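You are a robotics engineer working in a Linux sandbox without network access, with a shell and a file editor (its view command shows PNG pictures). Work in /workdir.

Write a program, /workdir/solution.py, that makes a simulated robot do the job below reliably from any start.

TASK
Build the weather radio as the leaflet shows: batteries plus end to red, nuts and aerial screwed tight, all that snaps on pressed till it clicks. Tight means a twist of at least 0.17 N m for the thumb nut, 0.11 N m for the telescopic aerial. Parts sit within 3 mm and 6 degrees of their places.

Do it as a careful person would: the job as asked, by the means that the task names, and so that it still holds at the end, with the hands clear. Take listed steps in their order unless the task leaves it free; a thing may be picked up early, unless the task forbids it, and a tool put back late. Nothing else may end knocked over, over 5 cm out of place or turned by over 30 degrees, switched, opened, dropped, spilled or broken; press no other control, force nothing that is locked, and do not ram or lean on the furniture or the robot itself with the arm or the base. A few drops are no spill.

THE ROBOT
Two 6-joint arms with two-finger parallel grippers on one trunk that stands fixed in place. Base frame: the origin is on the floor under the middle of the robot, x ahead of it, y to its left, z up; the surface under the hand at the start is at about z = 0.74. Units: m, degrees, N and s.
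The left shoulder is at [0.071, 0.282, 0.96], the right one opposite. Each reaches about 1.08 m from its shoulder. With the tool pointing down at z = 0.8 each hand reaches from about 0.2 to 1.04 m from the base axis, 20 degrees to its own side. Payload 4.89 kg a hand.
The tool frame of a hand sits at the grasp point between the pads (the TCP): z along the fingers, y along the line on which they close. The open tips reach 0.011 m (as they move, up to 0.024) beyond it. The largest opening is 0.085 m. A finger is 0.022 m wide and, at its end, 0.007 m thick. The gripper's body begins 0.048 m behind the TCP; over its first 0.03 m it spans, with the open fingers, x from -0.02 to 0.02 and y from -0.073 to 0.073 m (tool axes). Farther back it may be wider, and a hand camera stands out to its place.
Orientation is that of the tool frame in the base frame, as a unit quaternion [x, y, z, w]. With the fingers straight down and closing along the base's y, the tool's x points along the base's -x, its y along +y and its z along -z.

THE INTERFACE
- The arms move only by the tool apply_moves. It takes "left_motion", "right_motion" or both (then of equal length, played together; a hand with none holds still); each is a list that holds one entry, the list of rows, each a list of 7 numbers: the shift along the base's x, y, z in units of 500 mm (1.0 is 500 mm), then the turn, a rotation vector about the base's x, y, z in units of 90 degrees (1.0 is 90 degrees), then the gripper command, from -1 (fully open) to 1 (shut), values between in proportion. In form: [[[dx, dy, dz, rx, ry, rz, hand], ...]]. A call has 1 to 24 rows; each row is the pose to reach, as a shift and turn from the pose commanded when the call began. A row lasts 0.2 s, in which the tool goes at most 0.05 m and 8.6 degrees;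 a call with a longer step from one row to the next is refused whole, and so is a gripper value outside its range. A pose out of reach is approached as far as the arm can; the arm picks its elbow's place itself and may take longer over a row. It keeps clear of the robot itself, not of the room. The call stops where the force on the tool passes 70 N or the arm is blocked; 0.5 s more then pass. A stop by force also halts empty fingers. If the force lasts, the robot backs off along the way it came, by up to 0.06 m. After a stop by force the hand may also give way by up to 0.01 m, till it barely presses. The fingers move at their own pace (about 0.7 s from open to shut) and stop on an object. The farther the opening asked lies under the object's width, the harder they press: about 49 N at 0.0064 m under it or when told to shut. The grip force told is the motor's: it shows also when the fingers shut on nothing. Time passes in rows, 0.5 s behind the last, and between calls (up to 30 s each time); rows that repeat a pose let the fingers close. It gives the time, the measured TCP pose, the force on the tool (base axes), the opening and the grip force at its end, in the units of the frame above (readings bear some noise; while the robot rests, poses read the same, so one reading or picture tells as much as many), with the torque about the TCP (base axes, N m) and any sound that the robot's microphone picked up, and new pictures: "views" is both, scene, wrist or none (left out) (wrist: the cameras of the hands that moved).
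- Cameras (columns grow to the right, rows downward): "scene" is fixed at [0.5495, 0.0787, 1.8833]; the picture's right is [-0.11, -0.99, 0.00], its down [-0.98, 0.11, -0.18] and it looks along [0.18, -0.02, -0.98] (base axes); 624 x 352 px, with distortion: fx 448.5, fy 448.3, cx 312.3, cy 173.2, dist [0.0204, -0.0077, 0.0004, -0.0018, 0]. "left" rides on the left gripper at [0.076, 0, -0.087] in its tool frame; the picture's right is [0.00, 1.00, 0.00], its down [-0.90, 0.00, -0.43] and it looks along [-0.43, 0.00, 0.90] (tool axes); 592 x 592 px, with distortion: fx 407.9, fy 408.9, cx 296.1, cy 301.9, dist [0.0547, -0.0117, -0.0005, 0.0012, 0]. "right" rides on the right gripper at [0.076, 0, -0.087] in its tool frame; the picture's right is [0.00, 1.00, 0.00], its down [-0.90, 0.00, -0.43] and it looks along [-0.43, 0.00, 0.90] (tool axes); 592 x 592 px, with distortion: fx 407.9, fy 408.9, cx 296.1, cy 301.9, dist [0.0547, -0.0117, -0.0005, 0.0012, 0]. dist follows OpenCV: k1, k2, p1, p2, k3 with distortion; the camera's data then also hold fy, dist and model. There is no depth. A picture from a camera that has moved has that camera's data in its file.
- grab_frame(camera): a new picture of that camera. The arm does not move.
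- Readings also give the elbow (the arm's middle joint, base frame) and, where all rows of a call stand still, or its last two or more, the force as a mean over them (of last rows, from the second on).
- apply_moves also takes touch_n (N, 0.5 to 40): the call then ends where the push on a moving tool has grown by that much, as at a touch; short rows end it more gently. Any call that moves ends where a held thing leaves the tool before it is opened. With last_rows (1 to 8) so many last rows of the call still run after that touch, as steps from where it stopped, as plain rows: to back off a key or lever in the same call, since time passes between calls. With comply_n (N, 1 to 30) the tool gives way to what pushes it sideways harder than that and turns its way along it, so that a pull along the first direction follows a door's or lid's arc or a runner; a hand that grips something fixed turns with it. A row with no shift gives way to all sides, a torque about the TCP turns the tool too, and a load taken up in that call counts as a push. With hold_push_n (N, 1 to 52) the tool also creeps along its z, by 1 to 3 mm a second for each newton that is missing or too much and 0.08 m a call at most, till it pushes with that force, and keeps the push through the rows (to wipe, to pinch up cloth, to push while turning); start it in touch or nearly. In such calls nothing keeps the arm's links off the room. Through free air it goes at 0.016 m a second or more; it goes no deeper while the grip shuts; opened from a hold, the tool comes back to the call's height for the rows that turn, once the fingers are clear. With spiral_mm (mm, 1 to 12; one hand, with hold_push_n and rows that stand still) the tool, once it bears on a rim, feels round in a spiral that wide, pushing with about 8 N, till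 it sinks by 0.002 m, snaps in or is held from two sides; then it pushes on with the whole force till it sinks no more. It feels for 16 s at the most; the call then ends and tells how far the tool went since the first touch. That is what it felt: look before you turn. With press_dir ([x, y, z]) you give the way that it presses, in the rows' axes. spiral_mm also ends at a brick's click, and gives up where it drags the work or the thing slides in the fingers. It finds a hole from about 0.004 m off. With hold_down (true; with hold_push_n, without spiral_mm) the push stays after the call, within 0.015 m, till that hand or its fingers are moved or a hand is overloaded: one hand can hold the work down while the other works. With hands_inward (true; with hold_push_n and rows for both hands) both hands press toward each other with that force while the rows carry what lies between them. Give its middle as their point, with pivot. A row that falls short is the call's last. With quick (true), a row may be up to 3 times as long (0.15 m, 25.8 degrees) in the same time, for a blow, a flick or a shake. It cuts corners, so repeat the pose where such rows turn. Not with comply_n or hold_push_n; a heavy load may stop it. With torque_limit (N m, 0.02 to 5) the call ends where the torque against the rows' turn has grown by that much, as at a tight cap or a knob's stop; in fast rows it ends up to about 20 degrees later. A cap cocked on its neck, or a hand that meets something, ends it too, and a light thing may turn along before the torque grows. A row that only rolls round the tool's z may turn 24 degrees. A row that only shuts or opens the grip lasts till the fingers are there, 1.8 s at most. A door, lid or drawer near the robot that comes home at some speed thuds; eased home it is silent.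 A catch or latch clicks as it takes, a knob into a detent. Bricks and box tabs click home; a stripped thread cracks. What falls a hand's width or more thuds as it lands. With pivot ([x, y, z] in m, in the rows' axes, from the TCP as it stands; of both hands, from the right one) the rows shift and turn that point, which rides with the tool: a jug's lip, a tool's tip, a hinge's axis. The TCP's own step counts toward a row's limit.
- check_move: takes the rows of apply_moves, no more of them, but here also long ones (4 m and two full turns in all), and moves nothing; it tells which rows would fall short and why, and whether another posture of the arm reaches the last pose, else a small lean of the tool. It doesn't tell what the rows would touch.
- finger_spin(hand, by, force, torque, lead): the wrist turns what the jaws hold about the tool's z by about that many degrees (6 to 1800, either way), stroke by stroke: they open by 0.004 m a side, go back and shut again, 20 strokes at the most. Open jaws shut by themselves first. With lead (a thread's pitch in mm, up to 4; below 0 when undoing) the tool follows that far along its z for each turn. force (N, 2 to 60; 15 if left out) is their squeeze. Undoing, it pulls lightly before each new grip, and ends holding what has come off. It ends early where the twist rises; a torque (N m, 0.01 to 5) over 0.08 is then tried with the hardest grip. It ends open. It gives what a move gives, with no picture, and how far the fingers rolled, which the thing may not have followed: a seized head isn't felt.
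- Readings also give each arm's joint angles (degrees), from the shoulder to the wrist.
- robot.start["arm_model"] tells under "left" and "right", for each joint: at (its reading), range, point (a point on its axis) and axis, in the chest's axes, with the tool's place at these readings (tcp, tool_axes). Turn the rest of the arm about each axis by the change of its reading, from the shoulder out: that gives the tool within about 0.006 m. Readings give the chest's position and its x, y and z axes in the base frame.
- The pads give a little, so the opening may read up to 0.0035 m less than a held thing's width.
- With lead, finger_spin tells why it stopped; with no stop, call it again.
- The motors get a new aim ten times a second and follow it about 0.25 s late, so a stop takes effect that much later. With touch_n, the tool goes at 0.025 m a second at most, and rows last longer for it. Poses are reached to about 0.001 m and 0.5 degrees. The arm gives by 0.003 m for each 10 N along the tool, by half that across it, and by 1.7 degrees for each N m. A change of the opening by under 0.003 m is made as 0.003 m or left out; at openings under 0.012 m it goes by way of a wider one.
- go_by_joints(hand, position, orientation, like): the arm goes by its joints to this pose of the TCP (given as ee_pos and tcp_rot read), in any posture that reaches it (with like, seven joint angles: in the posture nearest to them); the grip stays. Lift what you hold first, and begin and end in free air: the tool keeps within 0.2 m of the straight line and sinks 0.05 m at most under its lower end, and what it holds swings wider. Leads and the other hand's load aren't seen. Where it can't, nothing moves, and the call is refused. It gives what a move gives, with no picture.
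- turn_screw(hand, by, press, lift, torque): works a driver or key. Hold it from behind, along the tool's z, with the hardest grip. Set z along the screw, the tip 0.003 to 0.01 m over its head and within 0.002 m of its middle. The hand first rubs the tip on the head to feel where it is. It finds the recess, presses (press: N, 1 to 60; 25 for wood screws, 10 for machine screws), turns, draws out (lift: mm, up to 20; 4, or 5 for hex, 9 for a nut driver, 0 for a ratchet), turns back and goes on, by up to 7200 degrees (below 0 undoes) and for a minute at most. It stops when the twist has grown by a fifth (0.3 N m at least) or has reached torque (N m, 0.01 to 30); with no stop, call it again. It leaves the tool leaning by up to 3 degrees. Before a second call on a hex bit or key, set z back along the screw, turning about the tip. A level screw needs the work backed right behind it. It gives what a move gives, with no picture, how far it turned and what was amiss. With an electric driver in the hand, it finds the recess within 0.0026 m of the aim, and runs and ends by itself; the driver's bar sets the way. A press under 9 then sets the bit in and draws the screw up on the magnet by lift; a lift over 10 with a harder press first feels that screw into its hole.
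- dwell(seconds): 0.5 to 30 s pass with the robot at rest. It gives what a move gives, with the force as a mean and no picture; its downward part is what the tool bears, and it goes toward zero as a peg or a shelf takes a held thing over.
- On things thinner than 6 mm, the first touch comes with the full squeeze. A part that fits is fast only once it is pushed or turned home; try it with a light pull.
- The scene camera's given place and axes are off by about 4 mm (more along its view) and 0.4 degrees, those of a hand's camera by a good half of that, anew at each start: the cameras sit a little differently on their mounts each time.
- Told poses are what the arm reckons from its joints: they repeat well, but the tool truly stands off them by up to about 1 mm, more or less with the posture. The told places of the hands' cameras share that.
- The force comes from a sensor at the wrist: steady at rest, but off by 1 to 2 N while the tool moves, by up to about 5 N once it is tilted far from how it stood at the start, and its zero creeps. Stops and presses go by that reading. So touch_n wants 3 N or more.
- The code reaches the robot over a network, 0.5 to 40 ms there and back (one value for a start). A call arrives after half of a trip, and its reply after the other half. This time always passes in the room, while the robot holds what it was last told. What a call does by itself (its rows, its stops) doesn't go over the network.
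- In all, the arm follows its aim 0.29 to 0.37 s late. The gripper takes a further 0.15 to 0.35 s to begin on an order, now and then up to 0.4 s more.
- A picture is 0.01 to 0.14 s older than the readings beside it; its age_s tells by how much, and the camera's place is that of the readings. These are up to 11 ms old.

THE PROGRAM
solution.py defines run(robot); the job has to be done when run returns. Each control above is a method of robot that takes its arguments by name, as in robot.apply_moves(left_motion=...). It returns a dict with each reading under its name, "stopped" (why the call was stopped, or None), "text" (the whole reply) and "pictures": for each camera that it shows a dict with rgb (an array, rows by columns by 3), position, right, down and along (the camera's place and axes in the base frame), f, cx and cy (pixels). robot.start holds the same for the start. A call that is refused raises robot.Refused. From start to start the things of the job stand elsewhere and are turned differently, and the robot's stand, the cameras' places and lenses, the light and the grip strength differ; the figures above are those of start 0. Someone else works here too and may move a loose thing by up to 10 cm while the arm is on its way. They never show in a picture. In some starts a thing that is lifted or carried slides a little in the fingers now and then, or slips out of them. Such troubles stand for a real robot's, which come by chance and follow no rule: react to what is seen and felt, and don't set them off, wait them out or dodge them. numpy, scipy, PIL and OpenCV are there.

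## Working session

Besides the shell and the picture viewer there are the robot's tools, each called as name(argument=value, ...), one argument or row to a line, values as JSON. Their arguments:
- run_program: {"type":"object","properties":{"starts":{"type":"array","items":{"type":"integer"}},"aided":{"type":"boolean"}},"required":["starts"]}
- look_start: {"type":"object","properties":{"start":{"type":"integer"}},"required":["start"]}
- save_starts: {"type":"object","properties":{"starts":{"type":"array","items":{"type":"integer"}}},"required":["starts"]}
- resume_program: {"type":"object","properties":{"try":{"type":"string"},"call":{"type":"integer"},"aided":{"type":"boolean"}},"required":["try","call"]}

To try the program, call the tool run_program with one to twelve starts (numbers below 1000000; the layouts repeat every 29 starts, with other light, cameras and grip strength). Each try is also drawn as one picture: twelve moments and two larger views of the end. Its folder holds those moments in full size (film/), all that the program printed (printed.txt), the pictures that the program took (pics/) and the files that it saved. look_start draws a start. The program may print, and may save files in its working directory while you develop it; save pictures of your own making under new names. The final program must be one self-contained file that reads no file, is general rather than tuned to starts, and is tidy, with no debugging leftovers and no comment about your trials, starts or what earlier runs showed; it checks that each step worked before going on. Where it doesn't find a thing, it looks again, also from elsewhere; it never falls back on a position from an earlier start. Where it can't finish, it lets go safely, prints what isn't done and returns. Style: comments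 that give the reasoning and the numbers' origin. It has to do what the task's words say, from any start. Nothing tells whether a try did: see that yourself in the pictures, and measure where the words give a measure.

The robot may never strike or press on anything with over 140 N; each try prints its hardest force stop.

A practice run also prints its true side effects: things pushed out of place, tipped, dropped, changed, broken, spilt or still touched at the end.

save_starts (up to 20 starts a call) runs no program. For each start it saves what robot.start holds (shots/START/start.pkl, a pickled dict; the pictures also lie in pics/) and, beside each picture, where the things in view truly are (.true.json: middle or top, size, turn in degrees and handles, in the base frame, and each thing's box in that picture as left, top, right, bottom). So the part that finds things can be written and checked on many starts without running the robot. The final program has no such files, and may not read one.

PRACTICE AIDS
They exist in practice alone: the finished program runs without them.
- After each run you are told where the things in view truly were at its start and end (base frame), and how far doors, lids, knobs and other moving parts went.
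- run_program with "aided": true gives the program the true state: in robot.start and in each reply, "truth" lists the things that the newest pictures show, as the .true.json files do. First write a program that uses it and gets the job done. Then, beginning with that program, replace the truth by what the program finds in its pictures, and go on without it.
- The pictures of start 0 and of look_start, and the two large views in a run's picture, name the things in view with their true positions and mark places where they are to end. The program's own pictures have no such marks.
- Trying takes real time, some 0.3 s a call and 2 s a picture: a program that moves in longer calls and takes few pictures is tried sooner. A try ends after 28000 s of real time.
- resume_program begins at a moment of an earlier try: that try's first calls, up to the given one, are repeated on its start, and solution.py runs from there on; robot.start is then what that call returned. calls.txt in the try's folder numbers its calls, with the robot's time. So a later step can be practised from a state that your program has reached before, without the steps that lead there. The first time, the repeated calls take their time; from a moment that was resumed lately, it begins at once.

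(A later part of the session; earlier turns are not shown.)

```bash
cd /workdir && cat src/c_view.py
```

```text
# ---------------------------------------------------------------------------------------------
# Pictures, and fitting shapes to their edges
# ---------------------------------------------------------------------------------------------

# Edges are sought in brightness and two colour differences. Brightness counts less, as shadows change it.
CONTRAST = np.array([[0.2, 0.2, 0.2], [1.0, -1.0, 0.0], [0.4, 0.4, -0.8]])


def tones(rgb):
    return cv2.transform(cv2.log(rgb + 8), TONE)          # the 8 keeps the grain of dark pixels in bounds


class View:
    """An undistorted picture of a hand camera, with the camera's pose and its own fingers masked."""

    def __init__(self, picture, arm):
        self.arm = arm
        self.K = np.array([[picture['f'], 0, picture['cx']], [0, picture['fy'], picture['cy']], [0, 0, 1]])
        rows, columns = picture['rgb'].shape[:2]
        u, v = cv2.initUndistortRectifyMap(self.K, np.asarray(picture['dist'], float), None, self.K,
                                           (columns, rows), cv2.CV_32F)
        rgb = cv2.remap(np.float32(picture['rgb']), u, v, cv2.INTER_LINEAR, borderMode=cv2.BORDER_REPLICATE)
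        self.rgb = cv2.GaussianBlur(rgb, (0, 0), 0.7)
        axes = Rotation.from_matrix(np.c_[picture['right'], picture['down'], picture['along']])
        self.told = pose(picture['position'], axes.as_matrix())
        self.T = self.told @ arm.mount_error
        self.hidden = (u < 0) | (v < 0) | (u > columns - 1) | (v > rows - 1)
        fingers = np.uint8(self.painted([(finger_shape(arm.opening), arm.T)]) != TINT['top'])
        self.hidden |= cv2.dilate(fingers, np.ones((7, 7), np.uint8)) > 0

    def painted(self, bodies):
        """A rough picture of the bodies on the top, as colour numbers; higher solids cover lower ones."""
        picture = np.full(self.rgb.shape[:2], TINT['top'], np.uint8)
        solids = [solid for shape, T in bodies for solid in zip(carry(T, shape.corners), shape.tint)]
        for corners, tint in sorted(solids, key=lambda solid: solid[0][:, 2].max()):
            outline = np.int32(np.round(np.clip(self.project(corners), -9999, 9999)))
            cv2.fillConvexPoly(picture, cv2.convexHull(outline), int(tint))
        return picture

    def patches(self):
        """The smooth patches as (mask of every second pixel, colour), the widest first. Shadows are soft and
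        change the tone by some 0.005 a pixel, while the faintest rim of a thing makes 0.03."""
        soft = tones(cv2.GaussianBlur(self.rgb, (0, 0), 1))
        slope = sum((cv2.Sobel(soft, cv2.CV_32F, *way) ** 2).sum(2) for way in ((0, 1), (1, 0))) ** 0.5 / 8
        smooth = cv2.morphologyEx(np.uint8((slope < 0.015) & ~self.hidden), cv2.MORPH_OPEN, np.ones((5, 5), np.uint8))
        _, labels, stats, _ = cv2.connectedComponentsWithStats(smooth, connectivity=4)
        area = stats[1:, cv2.CC_STAT_AREA]
        masks = [labels[::2, ::2] == 1 + i for i in np.argsort(-area)[:max(1, (area > 0.025 * labels.size).sum())]]
        return [(mask, np.median(self.rgb[::2, ::2][mask], 0)) for mask in masks if mask.any()]

    def bare(self):
        """Every second pixel that shows the bare top: wide smooth patches of its hue, lit or shaded."""
        bare = np.zeros_like(self.hidden[::2, ::2])
        for rank, (mask, colour) in enumerate(self.patches):
            bright, red, yellow = TONE @ np.log((colour + 8) / (self.arm.top_colour + 8))
            bare |= mask & (-0.6 < bright < (0.08 if rank else 0.25) and abs(red) < 0.08 and abs(yellow) < 0.14)
        return bare

    def tone(self):
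        """The tone of every second pixel; the bare top close by tells the light best."""
        tone = tones(self.rgb)[::2, ::2] - tones(self.arm.top_colour[None, None])
        bare = np.float32(self.bare[..., None])
        light = cv2.blur(cv2.blur(np.dstack([tone * bare, bare]), (35, 35)), (35, 35))
        return tone - light[..., :3] / (light[..., 3:] + 0.01)

    def likeness(self, tint):
        """How well every second pixel goes with a colour (or a picture of them), from 0 to 1."""
        off = (self.tone - TONES[tint]) / SPREADS[tint]
        return 1 / (1 + (np.einsum('ijk,ijk->ij', off, off) / 4) ** 2)

    def explained(self, bodies):
        """How far the bodies and the bare top account for every second pixel, from 0 to 1."""
        tint = self.painted(bodies)[::2, ::2]
        bare = cv2.dilate(np.uint8(self.bare), np.ones((5, 5), np.uint8)) > 0
        return self.likeness(tint) * np.where(bare | (tint != TINT['top']), 1, np.float32(0.15))

    def flattened(self, image, grid, z):
        """An image of every second pixel as it falls on a grid at a height; 0 where the view is hidden."""
        plane = self.K @ self.T[:3, :3].T @ np.c_[grid.cell * X, grid.cell * Y, np.r_[grid.origin, z] - self.eye]
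        return cv2.warpPerspective(np.float32(image * ~self.hidden[::2, ::2]), plane * [[1], [1], [2]], grid.size,
                                   flags=cv2.INTER_LINEAR | cv2.WARP_INVERSE_MAP)

    @property
    def eye(self):
        return self.T[:3, 3]

    def project(self, points):
        p = (np.asarray(points) - self.eye) @ self.T[:3, :3] @ self.K.T
        return p[..., :2] / np.maximum(p[..., 2:], 1e-3)

    def rays(self, pixels):
        return unit(np.c_[pixels, np.ones(len(pixels))] @ np.linalg.inv(self.K).T @ self.T[:3, :3].T)

    def on_level(self, pixels, z):
        rays = self.rays(np.reshape(pixels, (-1, 2)))
        return self.eye + rays * (z - self.eye[2]) / np.minimum(rays[:, 2:], -1e-3)

    def shows(self, pixels):
        rows, columns = self.hidden.shape
        u, v = np.moveaxis(np.round(np.clip(pixels, -1, 9999)).astype(int), -1, 0)
        inside = (u > 3) & (v > 3) & (u < columns - 4) & (v < rows - 4)
        return inside & ~self.hidden[v * inside, u * inside]

    def sample(self, pixels):
        grid = np.float32(pixels).reshape(len(pixels), -1, 2)
        rgb = cv2.remap(self.rgb, grid, None, cv2.INTER_LINEAR, borderMode=cv2.BORDER_REPLICATE)
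        return rgb.reshape(*pixels.shape[:-1], 3) / self.arm.top_colour


def cast(bodies, eye, rays):
    """What rays meet first among bodies, (shape, pose) each: distance, body (-1: none) and colour."""
    depth, body = np.full(len(rays), np.inf), np.full(len(rays), -1)
    tint = np.full(len(rays), TINT['top'])
    for i, (shape, T) in enumerate(bodies):
        d, solid = shape.cast(carry(inverse(T), eye), rays @ T[:3, :3])
        nearer = d < depth
        depth[nearer], body[nearer], tint[nearer] = d[nearer], i, shape.tint[solid[nearer]]
    return depth, body, tint


class Outline:
    """The edges of a shape that a view should show: those with another colour on either side."""

    def __init__(self, view, shape, T, others=(), most=500):
        self.view = view
        points, along, solid = shape.edges(carry(inverse(T), view.eye))
        bodies = [(shape, T), *others]
        index = np.flatnonzero(view.shows(view.project(carry(T, points))))
        index = index[::len(index) // (8 * most) + 1]
        offset = carry(T, points[index]) - view.eye
        index = index[cast(bodies, view.eye, unit(offset))[0] > np.linalg.norm(offset, axis=1) - 0.4 * MM]
        pixel = view.project(carry(T, points[index]))
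        normal = unit(view.project(carry(T, points[index] + 1e-4 * along[index])) - pixel)[:, ::-1] * (1, -1)
        ahead, behind = (cast(bodies, view.eye, view.rays(pixel + side * normal))[2] for side in (1.2, -1.2))
        own = shape.tint[solid[index]]
        keep = np.flatnonzero((ahead != behind) & ((ahead == own) | (behind == own)))
        keep = keep[np.linspace(0, len(keep) - 1, min(len(keep), most)).astype(int)]
        self.index, self.points, self.normal = index[keep], points[index[keep]], normal[keep]
        self.step = (PALETTE[ahead[keep]] - PALETTE[behind[keep]]) @ CONTRAST.T

    def match(self, T, reach):
        """Seeks each edge up to reach pixels aside: offsets in pixels and weights (0: not found)."""
        if not len(self.points):
            return np.zeros(0), np.zeros(0)
        s = np.arange(-reach - 2.0, reach + 3)
        line = self.view.project(carry(T, self.points))[:, None] + s[:, None] * self.normal[:, None]
        colour = self.view.sample(line) @ CONTRAST.T
        change = colour[:, 2:] - colour[:, :-2]
        rise = (change * unit(self.step)[:, None]).sum(2)
        # A change of another hue than expected is some other edge, and a nearer edge is the likelier one.
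        likeness = np.maximum(rise, 0) / (np.linalg.norm(change, axis=2) + 1e-6)
        peak = (rise[:, 1:-1] >= rise[:, :-2]) & (rise[:, 1:-1] >= rise[:, 2:])
        merit = (rise * likeness ** 2)[:, 1:-1] * peak * (1 - 0.5 * (s[2:-2] / reach) ** 2)
        n, k = np.arange(len(line)), merit.argmax(1)
        a, b, c = rise[n, k], rise[n, k + 1], rise[n, k + 2]
        offset = s[k + 2] + np.clip(0.5 * (a - c) / np.minimum(a - 2 * b + c, -1e-6), -0.5, 0.5)
        # A blurred edge makes about a third of its step within the 2 pixels compared.
        strength = merit[n, k] / (0.25 * np.linalg.norm(self.step, axis=1))
        weight = np.clip(strength, 0, 1) * np.clip(merit[n, k] / 0.05, 0, 1)
        return offset, weight * (strength > 0.25) * self.view.shows(line[:, [0, -1]]).all(1)

    def slopes(self, T, about):
        """How far each edge moves along its normal, in pixels, per twist of the shape about a point."""
        view, points = self.view, carry(T, self.points)
        depth = (points - view.eye) @ view.T[:3, 2]
        n = self.normal * np.diag(view.K)[:2]
        across = -(self.normal * (view.project(points) - view.K[:2, 2])).sum(1)
        g = np.c_[n, across] / depth[:, None] @ view.T[:3, :3].T
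        return np.c_[g, np.cross(points - about, g)]


def robust(offset, weight, reach):
    """Cauchy weights whose scale shrinks with the search."""
    return weight / (1 + (offset / max(0.7, reach / 3)) ** 2)


def fit(views, shape, T, leeway, others=(), reaches=(12, 8, 5, 3, 3), most=500):
    """Moves a shape till its edges lie on those of the views. leeway: how far it is expected to be off,
    as a shift (m) and a turn (rad) in base axes. Returns the pose and the share of edges found."""
    stiffness = 1 / np.square(leeway)
    moved, share = np.zeros(6), 0.0
    for reach in reaches:
        outlines = [Outline(view, shape, T, others, most) for view in views]
        if sum(len(o.points) for o in outlines) < 12:
            return T, 0.0
        for _ in range(2):
            about = carry(T, shape.middle)
            offset, weight = map(np.concatenate, zip(*(o.match(T, reach) for o in outlines)))
            J = np.vstack([o.slopes(T, about) for o in outlines])
            w = robust(offset, weight, reach) / 10          # neighbouring samples err alike, some ten in a row
            twist = np.linalg.solve(J.T @ (J * w[:, None]) + np.diag(stiffness), J.T @ (w * offset) - stiffness * moved)
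            T, moved = twisted(T, twist, about), moved + twist
            share = np.mean((weight > 0) * np.exp(-0.5 * ((offset - J @ twist) / 1.5) ** 2))
    return T, share



def calibrate(views, arms, shape, T):
    """Finds how the hand cameras truly sit, from views of one shape that stands on the top. Returns its pose.
    The mounts are told to within some 3 mm and 0.3 degrees, which keeps the solution in bounds."""
    stiffness = 1 / np.square([0.02, 0.02, 1e-5, 1e-5, 1e-5, 0.1] + ([0.003] * 3 + [0.005] * 3) * len(arms))
    moved = np.zeros(len(stiffness))
    for reach in (10, 7, 5, 3, 3):
        normal, pull = np.diag(stiffness), -stiffness * moved
        for view in views:
            outline = Outline(view, shape, T, most=800)
            offset, weight = outline.match(T, reach)
            J, first = np.zeros((len(offset), len(moved))), 6 + 6 * arms.index(view.arm)
            J[:, :6] = outline.slopes(T, T[:3, 3])
            J[:, first:first + 6] = -outline.slopes(T, view.eye) @ np.kron(np.eye(2), view.T[:3, :3])
            w = robust(offset, weight, reach) / 10
            normal, pull = normal + J.T @ (J * w[:, None]), pull + J.T @ (w * offset)
        step = np.linalg.solve(normal, pull)
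        moved += step
        T = twisted(T, step[:6], T[:3, 3])
        for arm, twist in zip(arms, step[6:].reshape(-1, 6)):
            arm.mount_error = arm.mount_error @ twisted(np.eye(4), twist, np.zeros(3))
        for view in views:
            view.T = view.told @ view.arm.mount_error
    return T
```

```bash
cd /workdir && cat src/d_parts.py src/e_arm.py
```

```text
# ---------------------------------------------------------------------------------------------
# The kit, as measured on close-up pictures. The chassis' x points to its battery bay.
# ---------------------------------------------------------------------------------------------

NUT_STUDS, AERIAL_STUD, LAMP = [(-122, -11), (45, -13)], (-122, 62), (45, -58)
SHAFTS, DYNAMO_AT, CELL_ROWS = [(-95, -46), (-52, -46), (-2, -46)], (20, 36), (-43.2, 0, 43.2)

CHASSIS = Shape(
    box(0, 0, 2, 6, 279, 159, 'orange'), box(64, 0, 6, 41.5, 4, 154, 'orange'),
    *[box(0, s * 78.5, 2, 41.5, 280, 3, 'orange') for s in (-1, 1)],
    *[box(s * 138.5, 0, 2, 41.5, 3, 160, 'orange') for s in (-1, 1)],
    disc(-90, 25, 6, 20, 20, 'black', 16), disc(*LAMP, 6, 42, 9, 'black', 5),
    *[disc(*at, 6, 42, 7, 'black') for at in NUT_STUDS + [AERIAL_STUD]],
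    *[disc(*at, 42, 57, 3, 'steel') for at in NUT_STUDS + [AERIAL_STUD]],
    *[disc(x, -46, 6, 18, 8, 'black') for x in (-74, -28)], *[disc(x, -46, 18, 27, 2, 'steel') for x in (-74, -28)],
    *[box(x, -46, 6, 18, 6, 36, 'black') for x in (-106, 10)],
    *[box(20, 36 + s * 22.75, 6, 12, 49, 3.5, 'black') for s in (-1, 1)],
    *[box(20 + s * 22.75, 36, 6, 12, 3.5, 49, 'black') for s in (-1, 1)],
    *[box(-34.3, y, 6, 21.5, 17, 6, 'black') for y in (8, 60)],
    *[box(-34.3 + s * 7.1, y, 21.5, 30, 2.5, 6, 'black') for y in (8, 60) for s in (-1, 1)],
    *[box(-34.3, y, 6, 29, 9.5, 2.5, 'black') for y in (-1.5, 69.7)],
    *[solid for y in CELL_ROWS for solid in (
        box(102, y, 6, 13.7, 40, 32, 'black'), box(130, y, 6, 34.4, 4, 17.5, 'red'),
        box(73.7, y, 6, 34.4, 4, 17.5, 'black'),
        *[box(102 + a * 17, y + b * 15, 13.7, 25.5, 5.5, 2.5, 'black') for a in (-1, 1) for b in (-1, 1)])],
    spacing=2)
PANEL = Shape(
    box(-38.5, 0, 0, 4, 203, 160, 'cream'), box(-38.2, 22, 17.5, 28, 12, 78, 'black'),
    *[box(-38.2, y, 4, 17.5, 11, 10, 'black') for y in (-12, 56)],
    disc(*LAMP, 4, 9.5, 11.5, 'black', 8.5), disc(*LAMP, 4, 4.1, 8.5, 'hole'),
    *[disc(*at, 4, 4.1, 3.4, 'hole') for at in NUT_STUDS], disc(*AERIAL_STUD, 4, 4.1, 4.3, 'hole'),
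    *[disc(*at, 4, 4.1, 5.1, 'hole') for at in SHAFTS + [DYNAMO_AT]],
    disc(-90, 25, 4, 4.1, 26, 'hole'), spacing=2)
BOARD = Shape(
    box(0, 0, 0, 4, 128, 42, 'green'), box(46, 0, 4, 21, 28, 28, 'steel'), box(-25, -14.5, 4, 6, 18, 7, 'black'),
    *[box(x, 0, 4, 21, 18, 18, 'steel') for x in (-47, -4)], *[disc(x, 0, 21, 41, 2.8, 'brass') for x in (-47, -4, 46)],
    *[disc(x, y, 4, 13.7, 3.3, colour)
      for x, y, colour in ((-30, 14, 'blue'), (-20, 14, 'blue'), (25, 14, 'copper'), (16, -14, 'black'))])
SPEAKER = Shape(disc(0, 0, 0, 15, 15, 'black'), disc(0, 0, 15, 22, 19, 'steel'), disc(0, 0, 22, 32.6, 27, 'steel'),
                disc(0, 0, 32.6, 32.8, 24.3, 'black'))
DYNAMO = Shape(box(0, 0, 0, 20, 39.6, 39.6, 'blue'), disc(0, 0, 20, 32, 17, 'steel'), disc(0, 0, 32, 53, 3, 'steel'))
ROD = Shape(disc(0, 0, -33, 33, 5, 'black'), disc(0, 0, -15, 15, 7.8, 'copper'))
BATTERY = Shape(disc(0, 0, -25, 11.8, 12.8, 'purple'), disc(0, 0, 11.8, 23, 12.8, 'white'), disc(0, 0, 23, 25, 3.3, 'steel'))
LID = Shape(box(0, 0, 5, 9, 75, 160, 'orange'), box(0, 0, 9, 24, 10, 50, 'orange'),
            *[box(s * 33, 0, 0, 5, 3, 150, 'orange') for s in (-1, 1)])
NUT = Shape(disc(0, 0, 0, 14.5, 12.5, 'brass'))
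SMALL_KNOB = Shape(disc(0, 0, 0, 16, 10.9, 'black'))
TUNING_KNOB = Shape(disc(0, 0, 0, 16, 16.9, 'teal'))
CRANK = Shape(disc(0, 0, 0, 16.5, 11, 'black'), box(18, 0, 0, 5.8, 30, 10, 'black'), disc(27.7, 0, 5.8, 26.3, 5.6, 'yellow'))
BULB = Shape(disc(0, 0, 0, 12, 4.5, 'steel'), disc(0, 0, 12, 29, 7, 'cream'), disc(0, 0, 29, 33.5, 4.8, 'cream'), spacing=1)
CAP = Shape(disc(0, 0, 0, 23, 14.9, 'red'), disc(0, 0, 23, 27.5, 12.3, 'red'))
AERIAL = Shape(disc(0, 0, 0, 34, 9, 'black'), disc(0, 0, 34, 112, 3.5, 'top'), disc(0, 0, 112, 126, 2.6, 'top'),
               disc(0, 0, 126, 134, 4.4, 'steel'))

STAND = Shape(box(0, 0, 0, 8, 150, 50, 'wood'), disc(19, 0, 8, 20, 9, 'wood', 5.5), disc(19, 0, 8, 8.1, 5.5, 'hole'),
              *[box(x, 0, 8, 24, 6, 20, 'wood') for x in (-65, -13)], spacing=2)
TRAY = Shape(box(0, 0, 0, 4, 152, 75, 'grey'),
             *[box(s * x, 0, 4, 8, 3, 40, 'grey') for x in (10, 41.5, 61.5) for s in (-1, 1)], spacing=2)

# ---------------------------------------------------------------------------------------------
# The arms
# ---------------------------------------------------------------------------------------------

# Link lengths and offsets, read off robot.start["arm_model"].
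UPPER_ARM, FOREARM, WRIST_ASIDE, WRIST_AHEAD, WRIST_TO_TCP = 0.425, 0.392, 0.134, 0.1, 0.242
FULL_OPENING = 0.085
FINGERS_DOWN = spin(Y, 180)


def tool_turn(heading=0.0, lean=0.0, roll=0.0):
    """Fingers down, swung by lean towards the heading, and rolled about their own axis (degrees)."""
    return spin(Z, heading) @ spin(Y, -lean) @ FINGERS_DOWN @ spin(Z, roll)


def tip_reach(opening):
    """How far the tips lie beyond the TCP: they swing on 57 mm links, from 11 mm open to 24 mm shut."""
    return np.sqrt(0.0572 ** 2 - (opening / 2 - 0.0049) ** 2) - 0.0325


def hand_spheres(opening):
    """The hand as rows (x, y, z, radius) in the tool frame, from its pictures by the other hand."""
    y, tip = opening / 2 / MM, tip_reach(opening) / MM
    finger = [(x, y + 3.5, tip - up, 3.5) for x in (-7.5, -2.5, 2.5, 7.5) for up in np.arange(3.5, 38, 5)]
    finger += [(x, y + 7, tip - up, 6) for x in (-2.5, 2.5) for up in (11, 17, 23, 29, 35)]
    finger += [(x, y + out, tip - up, 10) for x in (-6, 6) for out, up in ((9, 47), (24, 52))]
    finger += [(x, (y + 24) * (1 - s) + (52 + y / 3) * s, (tip - 52) * (1 - s) - (70 + y / 3) * s, 13)
               for x in (-8, 8) for s in (0.33, 0.66, 1)]
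    body = [(0, side, -70, 22) for side in (-22, 0, 22)] + [(0, 0, -up, 43) for up in (125, 165, 205)]
    body += [(80, 0, -103, 26), (52, 0, -118, 12), (-42, 0, -97, 22), (-42, 0, -114, 22)]    # camera, plug
    return np.array(finger + [(x, -y, z, r) for x, y, z, r in finger] + body) * MM


def finger_shape(opening):
    """What of its own hand a camera sees, in the tool frame."""
    y, tip = opening / 2 / MM, tip_reach(opening) / MM
    return Shape(box(0, 0, -100, -49, 32, 80, 'black'), *[solid for s in (-1, 1) for solid in (
        box(0, s * (y + 3.5), tip - 38, tip, 22, 7, 'black'),
        box(0, s * (y + 7), tip - 40, tip - 5, 15, 12, 'black'),
        box(0, s * (y + 16), tip - 58, tip - 37, 30, 34, 'black'),
        box(0, s * (y / 2 + 34), -90, tip - 50, 40, 56, 'black'))], spacing=200)


class Mishap(Exception):
    """A step didn't go as planned; look again and try anew."""


class Arm:
    def __init__(self, robot, side):
        self.robot, self.side, self.out = robot, side, 1 if side == 'left' else -1
        self.base = np.add(robot.start['chest position'], robot.start['arm_model'][side]['point'][0])
        self.mount_error = np.eye(4)
        self.top_colour = None
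        self.asked = FULL_OPENING
        self.read(robot.start)

    def read(self, reply):
        side = self.side
        self.T = pose(reply[side + '_ee_pos'], Rotation.from_quat(reply[side + '_tcp_rot']).as_matrix())
        self.force, self.opening = np.array(reply[side + '_force']), reply[side + '_grip_width']
        self.stopped, self.text = reply['stopped'], reply['text']

    def solve(self, T):
        """Joint angles (rad) for tool poses with the elbow up, and the reach to spare (< 0: can't)."""
        x, y, z = T[..., :3, 0], T[..., :3, 1], T[..., :3, 2]
        wrist = T[..., :3, 3] - WRIST_TO_TCP * z - self.base
        heading = np.arctan2(wrist[..., 1], wrist[..., 0]) + self.out * np.arcsin(
            np.minimum(WRIST_ASIDE / np.hypot(wrist[..., 0], wrist[..., 1]), 1))
        ahead = np.stack([np.cos(heading), np.sin(heading), 0 * heading], -1)
        hinge = np.cross(Z, ahead)
        link = unit(np.cross(z, hinge))
        u, v = ((wrist - WRIST_AHEAD * link) * ahead).sum(-1), (wrist - WRIST_AHEAD * link)[..., 2]
        elbow = np.arccos(np.clip((u * u + v * v - UPPER_ARM ** 2 - FOREARM ** 2) / (2 * UPPER_ARM * FOREARM), -1, 1))
        shoulder = np.arctan2(u, v) - np.arctan2(FOREARM * np.sin(elbow), UPPER_ARM + FOREARM * np.cos(elbow))
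        pitch = np.arctan2(link[..., 2], (link * ahead).sum(-1))
        aside = np.arcsin(np.clip((z * hinge).sum(-1), -1, 1))
        roll = np.arctan2(-(y * link).sum(-1), -(x * link).sum(-1))
        # The roll joint ends at 175 degrees, and the wrist is singular when the tool points along the hinges.
        allowed = (np.abs(roll) < np.radians(170)) & (np.abs(aside) < np.radians(65)) & (np.abs(pitch) < 1.6)
        spare = np.where(allowed, UPPER_ARM + FOREARM - np.hypot(u, v), -1.0)
        return np.stack([heading, shoulder, elbow, pitch, aside, roll], -1), spare

    def reaches(self, T, spare=0.003):
        return self.solve(T)[1] > spare

    def posture(self, joints):
        """The tool's pose at these joint angles, and the forearm and wrist as spheres."""
        heading, shoulder, elbow, pitch, aside, roll = joints
        ahead = np.array([np.cos(heading), np.sin(heading), 0])
        hinge = np.array([-ahead[1], ahead[0], 0])
        along = np.sin(shoulder + elbow) * ahead + np.cos(shoulder + elbow) * Z
        end = self.base + UPPER_ARM * (np.sin(shoulder) * ahead + np.cos(shoulder) * Z) + FOREARM * along
        bend = end - self.out * WRIST_ASIDE * hinge
        link, down = np.cos(pitch) * ahead + np.sin(pitch) * Z, np.sin(pitch) * ahead - np.cos(pitch) * Z
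        z = np.sin(aside) * hinge + np.cos(aside) * down
        across = np.cos(aside) * hinge - np.sin(aside) * down
        x, y = -np.cos(roll) * link - np.sin(roll) * across, np.cos(roll) * across - np.sin(roll) * link
        wrist = bend + WRIST_AHEAD * link
        centres = [end - s * along for s in (0, 0.08, 0.16, 0.24)] + [(end + bend) / 2, bend, bend - 0.03 * link, wrist]
        return pose(wrist + WRIST_TO_TCP * z, np.c_[x, y, z]), np.c_[centres, np.full(len(centres), 0.062)]

    def spheres(self, T, opening):
        hand = hand_spheres(opening)
        return np.r_[np.c_[carry(T, hand[:, :3]), hand[:, 3]], self.posture(self.solve(T)[0])[1]]

    def sweep(self, A, B):
        """Tool poses on the straight way in joint space from A to B, within the limits of a row."""
        a, b = self.solve(A)[0], self.solve(B)[0]
        rows = max(1, int(np.abs(b - a).max() / 0.3))
        while True:
            way = [self.posture(a + (b - a) * s)[0] for s in np.linspace(0, 1, rows + 1)]
            over = max(max(np.linalg.norm(Q[:3, 3] - P[:3, 3]) / 0.045, np.linalg.norm(turn_between(P, Q)) / 8)
                       for P, Q in zip(way, way[1:]))
            if over <= 1:
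                return way[1:-1] + [B]
            rows = int(rows * over) + 1

    @staticmethod
    def line(A, B, step=0.04):
        """Tool poses on the straight line from A to B."""
        shift, turn = B[:3, 3] - A[:3, 3], turn_between(A, B)
        rows = int(max(np.linalg.norm(shift) / step, np.linalg.norm(turn) / 8)) + 1
        return [twisted(A, np.r_[shift, np.radians(turn)] * k / rows, A[:3, 3]) for k in range(1, rows + 1)]

    def follow(self, way, **options):
        """Runs through the poses, 24 rows a call; True unless it was stopped."""
        grip = float(np.clip(1 - 2 * self.asked / FULL_OPENING, -1, 1))
        for first in range(0, len(way), 24):
            rows = [[*map(float, (T[:3, 3] - self.T[:3, 3]) / 0.5), *map(float, turn_between(self.T, T) / 90), grip]
                    for T in way[first:first + 24]]
            self.read(self.robot.apply_moves(**{self.side + '_motion': [rows]}, **options))
            if self.stopped:
                return False
        return True

    def move(self, T, step=0.04, **options):
        return self.follow(self.line(self.T, T, step), **options)

    def set_fingers(self, opening):
        self.asked = min(opening, FULL_OPENING)
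        self.follow([self.T])
```

```bash
cd /workdir && cat src/f_kinds.py src/g_find.py dev/lib.py dev/s4.py
```

```text
# ---------------------------------------------------------------------------------------------
# Kinds of things
# ---------------------------------------------------------------------------------------------

UPRIGHT, LYING, ON_EDGE = np.eye(4), spin(Y, 90), spin(X, 90)


class Kind:
    def __init__(self, name, shape, fold=1, rests=(UPRIGHT,), reversible=False):
        self.name, self.shape = name, shape
        self.symmetries = np.array([spin(Z, 360 * k / fold) @ flip for k in range(fold)
                                    for flip in (UPRIGHT, spin(X, 180))[:1 + reversible]])
        self.rests = [pose(-carry(R, shape.middle) * (1, 1, 0) - carry(R, shape.corners)[..., 2].min() * Z) @ R for R in rests]

    def headings(self, rest, step):
        """The turns about the vertical in which a rest looks different."""
        fold = ((rest @ self.symmetries @ inverse(rest))[:, 2, 2] > 0.999).sum()
        return np.arange(0, 360 / fold - 1e-6, max(step, 15 * (fold > 4)))


KINDS = {k.name: k for k in (
    Kind('chassis', CHASSIS), Kind('panel', PANEL), Kind('lid', LID, 2), Kind('stand', STAND), Kind('tray', TRAY, 2),
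    Kind('tuner board', BOARD), Kind('loudspeaker', SPEAKER, 24), Kind('dynamo', DYNAMO, 4),
    Kind('ferrite rod', ROD, 24, [LYING], True), Kind('battery', BATTERY, 24, [LYING]),
    Kind('tuning knob', TUNING_KNOB, 24), Kind('cap', CAP, 24), Kind('crank', CRANK, 1, [ON_EDGE]),
    Kind('thumb nut', NUT, 24), Kind('small knob', SMALL_KNOB, 24), Kind('aerial', AERIAL, 24),
    Kind('bulb', BULB, 24, [LYING]))}
COUNT = {'battery': 3, 'thumb nut': 2, 'small knob': 2}

# ---------------------------------------------------------------------------------------------
# Finding things
# ---------------------------------------------------------------------------------------------

class Grid:
    """Square cells on a level plane; a row holds one y."""

    def __init__(self, low, high, cell):
        self.origin, self.cell = np.array(low[:2], float), cell
        self.size = tuple(int(n) + 1 for n in (np.array(high[:2]) - self.origin) / cell)

    def points(self, z):
        rows, columns = np.indices(self.size[::-1])
        return np.dstack([self.origin[0] + self.cell * columns, self.origin[1] + self.cell * rows, 0 * rows + z])

    def index(self, points):
        at = np.clip(np.round((points[..., :2] - self.origin) / self.cell).astype(int), 0, np.subtract(self.size, 1))
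        return at[..., 1], at[..., 0]


def stencils(shape, rest, cell):
    """A resting shape seen from straight above: (colour, height, mask) for each colour that shows low down,
    and the mask of a band around it."""
    gap = 0.003 + 0.08 * shape.radius                     # large things have wide shadows
    half = int((shape.radius + gap + 0.008) / cell)
    grid = Grid([-half * cell] * 2, [(half + 0.5) * cell] * 2, cell)
    eye = 30 * Z
    depth, solid = shape.cast(carry(inverse(rest), eye), unit(grid.points(0).reshape(-1, 3) - eye) @ rest[:3, :3])
    tint = np.where(depth < np.inf, shape.tint[solid], -1).reshape(grid.size)
    height = carry(rest, shape.centre)[solid, 2].reshape(grid.size)
    masks = [(t, np.median(height[tint == t]), tint == t) for t in np.unique(tint) if t > TINT['top']]
    outside = cv2.distanceTransform(np.uint8(tint < 0), cv2.DIST_L2, 3) * cell
    return ([m for m in masks if m[2].sum() > 0.035 * (tint >= 0).sum() and m[1] < 0.06],
            (outside > gap) & (outside < gap + 0.007))


def guesses(views, explained, kind, rest, low, high, level):
    """Poses between two corners where a resting thing would account for the colours that are not yet
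    explained, with nothing strange around it: (merit, pose) each."""
    grid = Grid(low, high, max(0.002, kind.shape.radius / 30))
    masks, band = stencils(kind.shape, rest, grid.cell)
    layers = []
    for tint, z, mask in masks:
        seen = sum(view.flattened(1, grid, level + z) for view in views)
        like = sum(view.flattened(view.likeness(tint) * (1 - 0.8 * known), grid, level + z)
                   for view, known in zip(views, explained))
        layers.append(((like + 0.03) / (seen + 0.2), np.float32(mask) / mask.sum(), 1 / len(masks)))
    # The thing's own flanks hide part of the band, so each cell of it counts as the best view shows it.
    z = level + min(0.02, carry(rest, kind.shape.middle)[2])
    clear = np.max([view.flattened(known, grid, z) for view, known in zip(views, explained)], 0)
    clear[sum(view.flattened(1, grid, z) for view in views) < 0.5] = 0.6
    layers.append((clear, np.float32(band) / band.sum(), 0.5))
    found, points, middle = [], grid.points(level), (len(band) - 1) / 2
    headings = kind.headings(rest, np.clip(0.5 / kind.shape.radius, 5, 15))
    for half in np.array_split(headings, 1 + (headings[-1] > 180)):         # ends can look much alike
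        merits = np.ones((len(half), *clear.shape), np.float32)
        for merit, heading in zip(merits, half):
            M = cv2.getRotationMatrix2D((middle, middle), -float(heading), 1)
            for like, mask, power in layers:
                merit *= np.maximum(cv2.filter2D(like, -1, cv2.warpAffine(mask, M, mask.shape)), 1e-4) ** power
        best = merits.max(0)
        for _ in range(3):
            row, column = map(int, np.unravel_index(best.argmax(), best.shape))
            heading = half[merits[:, row, column].argmax()]
            found.append((best[row, column] ** (2 / 3), pose(points[row, column]) @ spin(Z, heading) @ rest))
            cv2.circle(best, (column, row), int(max(0.015, 0.4 * kind.shape.radius) / grid.cell), 0, -1)
    return found


FLAT = [0.01, 0.01, 1e-4, 1e-4, 1e-4, 0.2]            # leeway of a thing that rests on something level
ASKEW = [0.005, 0.005, 0.004, 0.15, 0.15, 0.1]        # and of one that may lie on an edge or a rib


def find(views, kind, bodies, low, high, rests, levels=(TABLE,)):
    """The likeliest pose of a thing of a kind, besides the bodies known, and its merit (0 to 1)."""
    explained = [view.explained(bodies) for view in views]
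    found = [guess for rest in rests for level in levels
             for guess in guesses(views, explained, kind, rest, low, high, level)]
    best = (0.0, None)
    for merit, T in sorted(found, key=lambda guess: -guess[0])[:8]:
        if merit > best[0]:
            near = neighbours(bodies, kind.shape, T)
            T, share = fit(views, kind.shape, T, FLAT, near, (int(7 + 90 * kind.shape.radius), 8, 5, 3), 200)
            best = max(best, (merit * share, T), key=lambda guess: guess[0])
    return best


def neighbours(bodies, shape, T, within=0.04):
    """The bodies close enough to a shape to hide part of it or to show behind it."""
    middle = carry(T, shape.middle)[None]
    return [(other, at) for other, at in bodies if other.distance(carry(inverse(at), middle))[0] < shape.radius + within]


def top_bounds(views):
    """The corners of the part of the work top that holds the kit: its front and left edge as seen,
    and behind and to the right as far as the views go."""
    grid = Grid((0.4, -0.7), (1.2, 0.75), 0.005)
    bare = sum(view.flattened(view.bare, grid, TABLE) for view in views) > 0.5
    front = np.median(bare.argmax(1)[bare.sum(1) > 20])
    left = len(bare) - 1 - np.median(bare[::-1].argmax(0)[bare.sum(0) > 20])
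    return grid.origin + (front * grid.cell, 0), np.array([1.2, grid.origin[1] + left * grid.cell])
import glob,pickle,os,time,sys
for _f in sorted(glob.glob('/workdir/src/[a-z]_*.py')): exec(compile(open(_f).read(),_f,'exec'))
def load(f): return pickle.load(open(f,'rb'))
def rundir(l): return glob.glob(f'/workdir/runs/01[678]_start{l+29}')[0]
class FakeArm:
    def __init__(s,side): s.side=side; s.mount_error=np.eye(4); s.top_colour=None
def mkview(f,arm):
    p=load(f); arm.T,arm.opening=p['T'],p['opening']; return View(p,arm)
def survey_views(l):
    arms=[FakeArm('left'),FakeArm('right')]; V=[];Cv=[]
    for a in arms:
        vs=[mkview(f'{rundir(l)}/{a.side}_s{k}.pkl',a) for k in range(4)]; a.top_colour=np.median([v.patches[0][1] for v in vs],0); V+=vs
        Cv+=[mkview(f'{rundir(l)}/{a.side}_c{k}.pkl',a) for k in range(3)]
    return arms,V,Cv
def draw(v,items,sc=2,crop=None,gamma=0.8):
    im=cv2.resize((255*(np.clip(v.rgb,0,255)/255)**gamma).astype(np.uint8)[:,:,::-1],None,fx=sc,fy=sc,interpolation=cv2.INTER_CUBIC)
    allp=[]
    for it in items:
        shape,T=it[:2]; o=Outline(v,shape,T,it[2] if len(it)>2 else (),3000); px=v.project(carry(T,o.points)); off,w=o.match(T,3); allp.append(px)
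        for p,a,b in zip(px,off,w):
            cv2.circle(im,tuple(np.round((p+0.5)*sc-0.5).astype(int)),1 if sc>1.5 else 0,(0,255,0) if b>0 and abs(a)<1.5 else (255,0,255),-1)
    if crop:
        c=np.vstack(allp); c=((c.min(0)+c.max(0))/2*sc).astype(int) if len(c) else np.array([300,300])*sc
        c=np.int32(c); im=cv2.copyMakeBorder(im,crop,crop,crop,crop,0)[c[1]:c[1]+2*crop,c[0]:c[0]+2*crop]
    return np.ascontiguousarray(im)
def sheet(ims,cols,f='/workdir/dev/m.png'):
    ims=list(ims)
    while len(ims)%cols: ims.append(ims[0]*0)
    cv2.imwrite(f,np.vstack([np.hstack(ims[i:i+cols]) for i in range(0,len(ims),cols)]))
def yaw(T): return np.degrees(np.arctan2(T[1,0],T[0,0]))
TRUE={'chassis':'radio chassis','panel':'radio panel','lid':'battery lid','battery':'radio battery','aerial':'telescopic aerial','crank':'winding crank','bulb':'alert lamp','cap':'lamp dome','stand':'parts rest','tray':'battery rest'}
from lib import *
cv2.setNumThreads(1)
TR=load('truth.pkl')
for l in map(int,sys.argv[1:]):
    t0=time.time(); arms,V,Cv=survey_views(l); bodies=[]; B=top_bounds(V); out=[]; names=[]
    for k in KINDS.values():
        for i in range(COUNT.get(k.name,1)):
            lo,hi=B[0]-.01,B[1]+.01
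            if k.name=='aerial': c=bodies[3][1][:3,3]; lo,hi=c-.1,c+.1
            m,T=find(V,k,bodies,lo,hi,k.rests,(TABLE+.008*(k.name=='aerial'),))
            if k.name=='chassis': T=calibrate(V+Cv,arms,CHASSIS,T); cal=[(np.round(a.mount_error[:3,3]*1000,1),np.round(turn_between(np.eye(4),a.mount_error),2)) for a in arms]
            c=carry(T,k.shape.middle)
            d=[np.linalg.norm(t['centre'][:2]-c[:2]) for t in TR[l] if t['name']==TRUE.get(k.name,k.name)]
            m2=find(V,k,bodies+[(k.shape,T)],lo,hi,k.rests)[0] if i==COUNT.get(k.name,1)-1 and 0 else 0
            bodies.append((k.shape,T)); names.append(k.name)
            if k.name=='battery':
                t=[t for t in TR[l] if t['name']=='radio battery'][np.argmin(d)]; e=(np.degrees(np.arctan2(T[1,2],T[0,2]))-t['yaw']+180)%360-180
                if abs(e)>4: out.append(f'YAW{e:.0f}')
            out.append(f"{k.name[:5]} {m*100:.0f}"+(f" D{min(d)*1000:.0f}" if d and min(d)>.0025 else ''))
    print(l,f'{time.time()-t0:.0f}s {B[0][0]:.3f} {B[1][1]:.3f}',', '.join(out),flush=True)
    pickle.dump((list(zip(names,[b[1] for b in bodies])),[a.mount_error for a in arms]),open(f'/tmp/found{l}.pkl','wb'))
```

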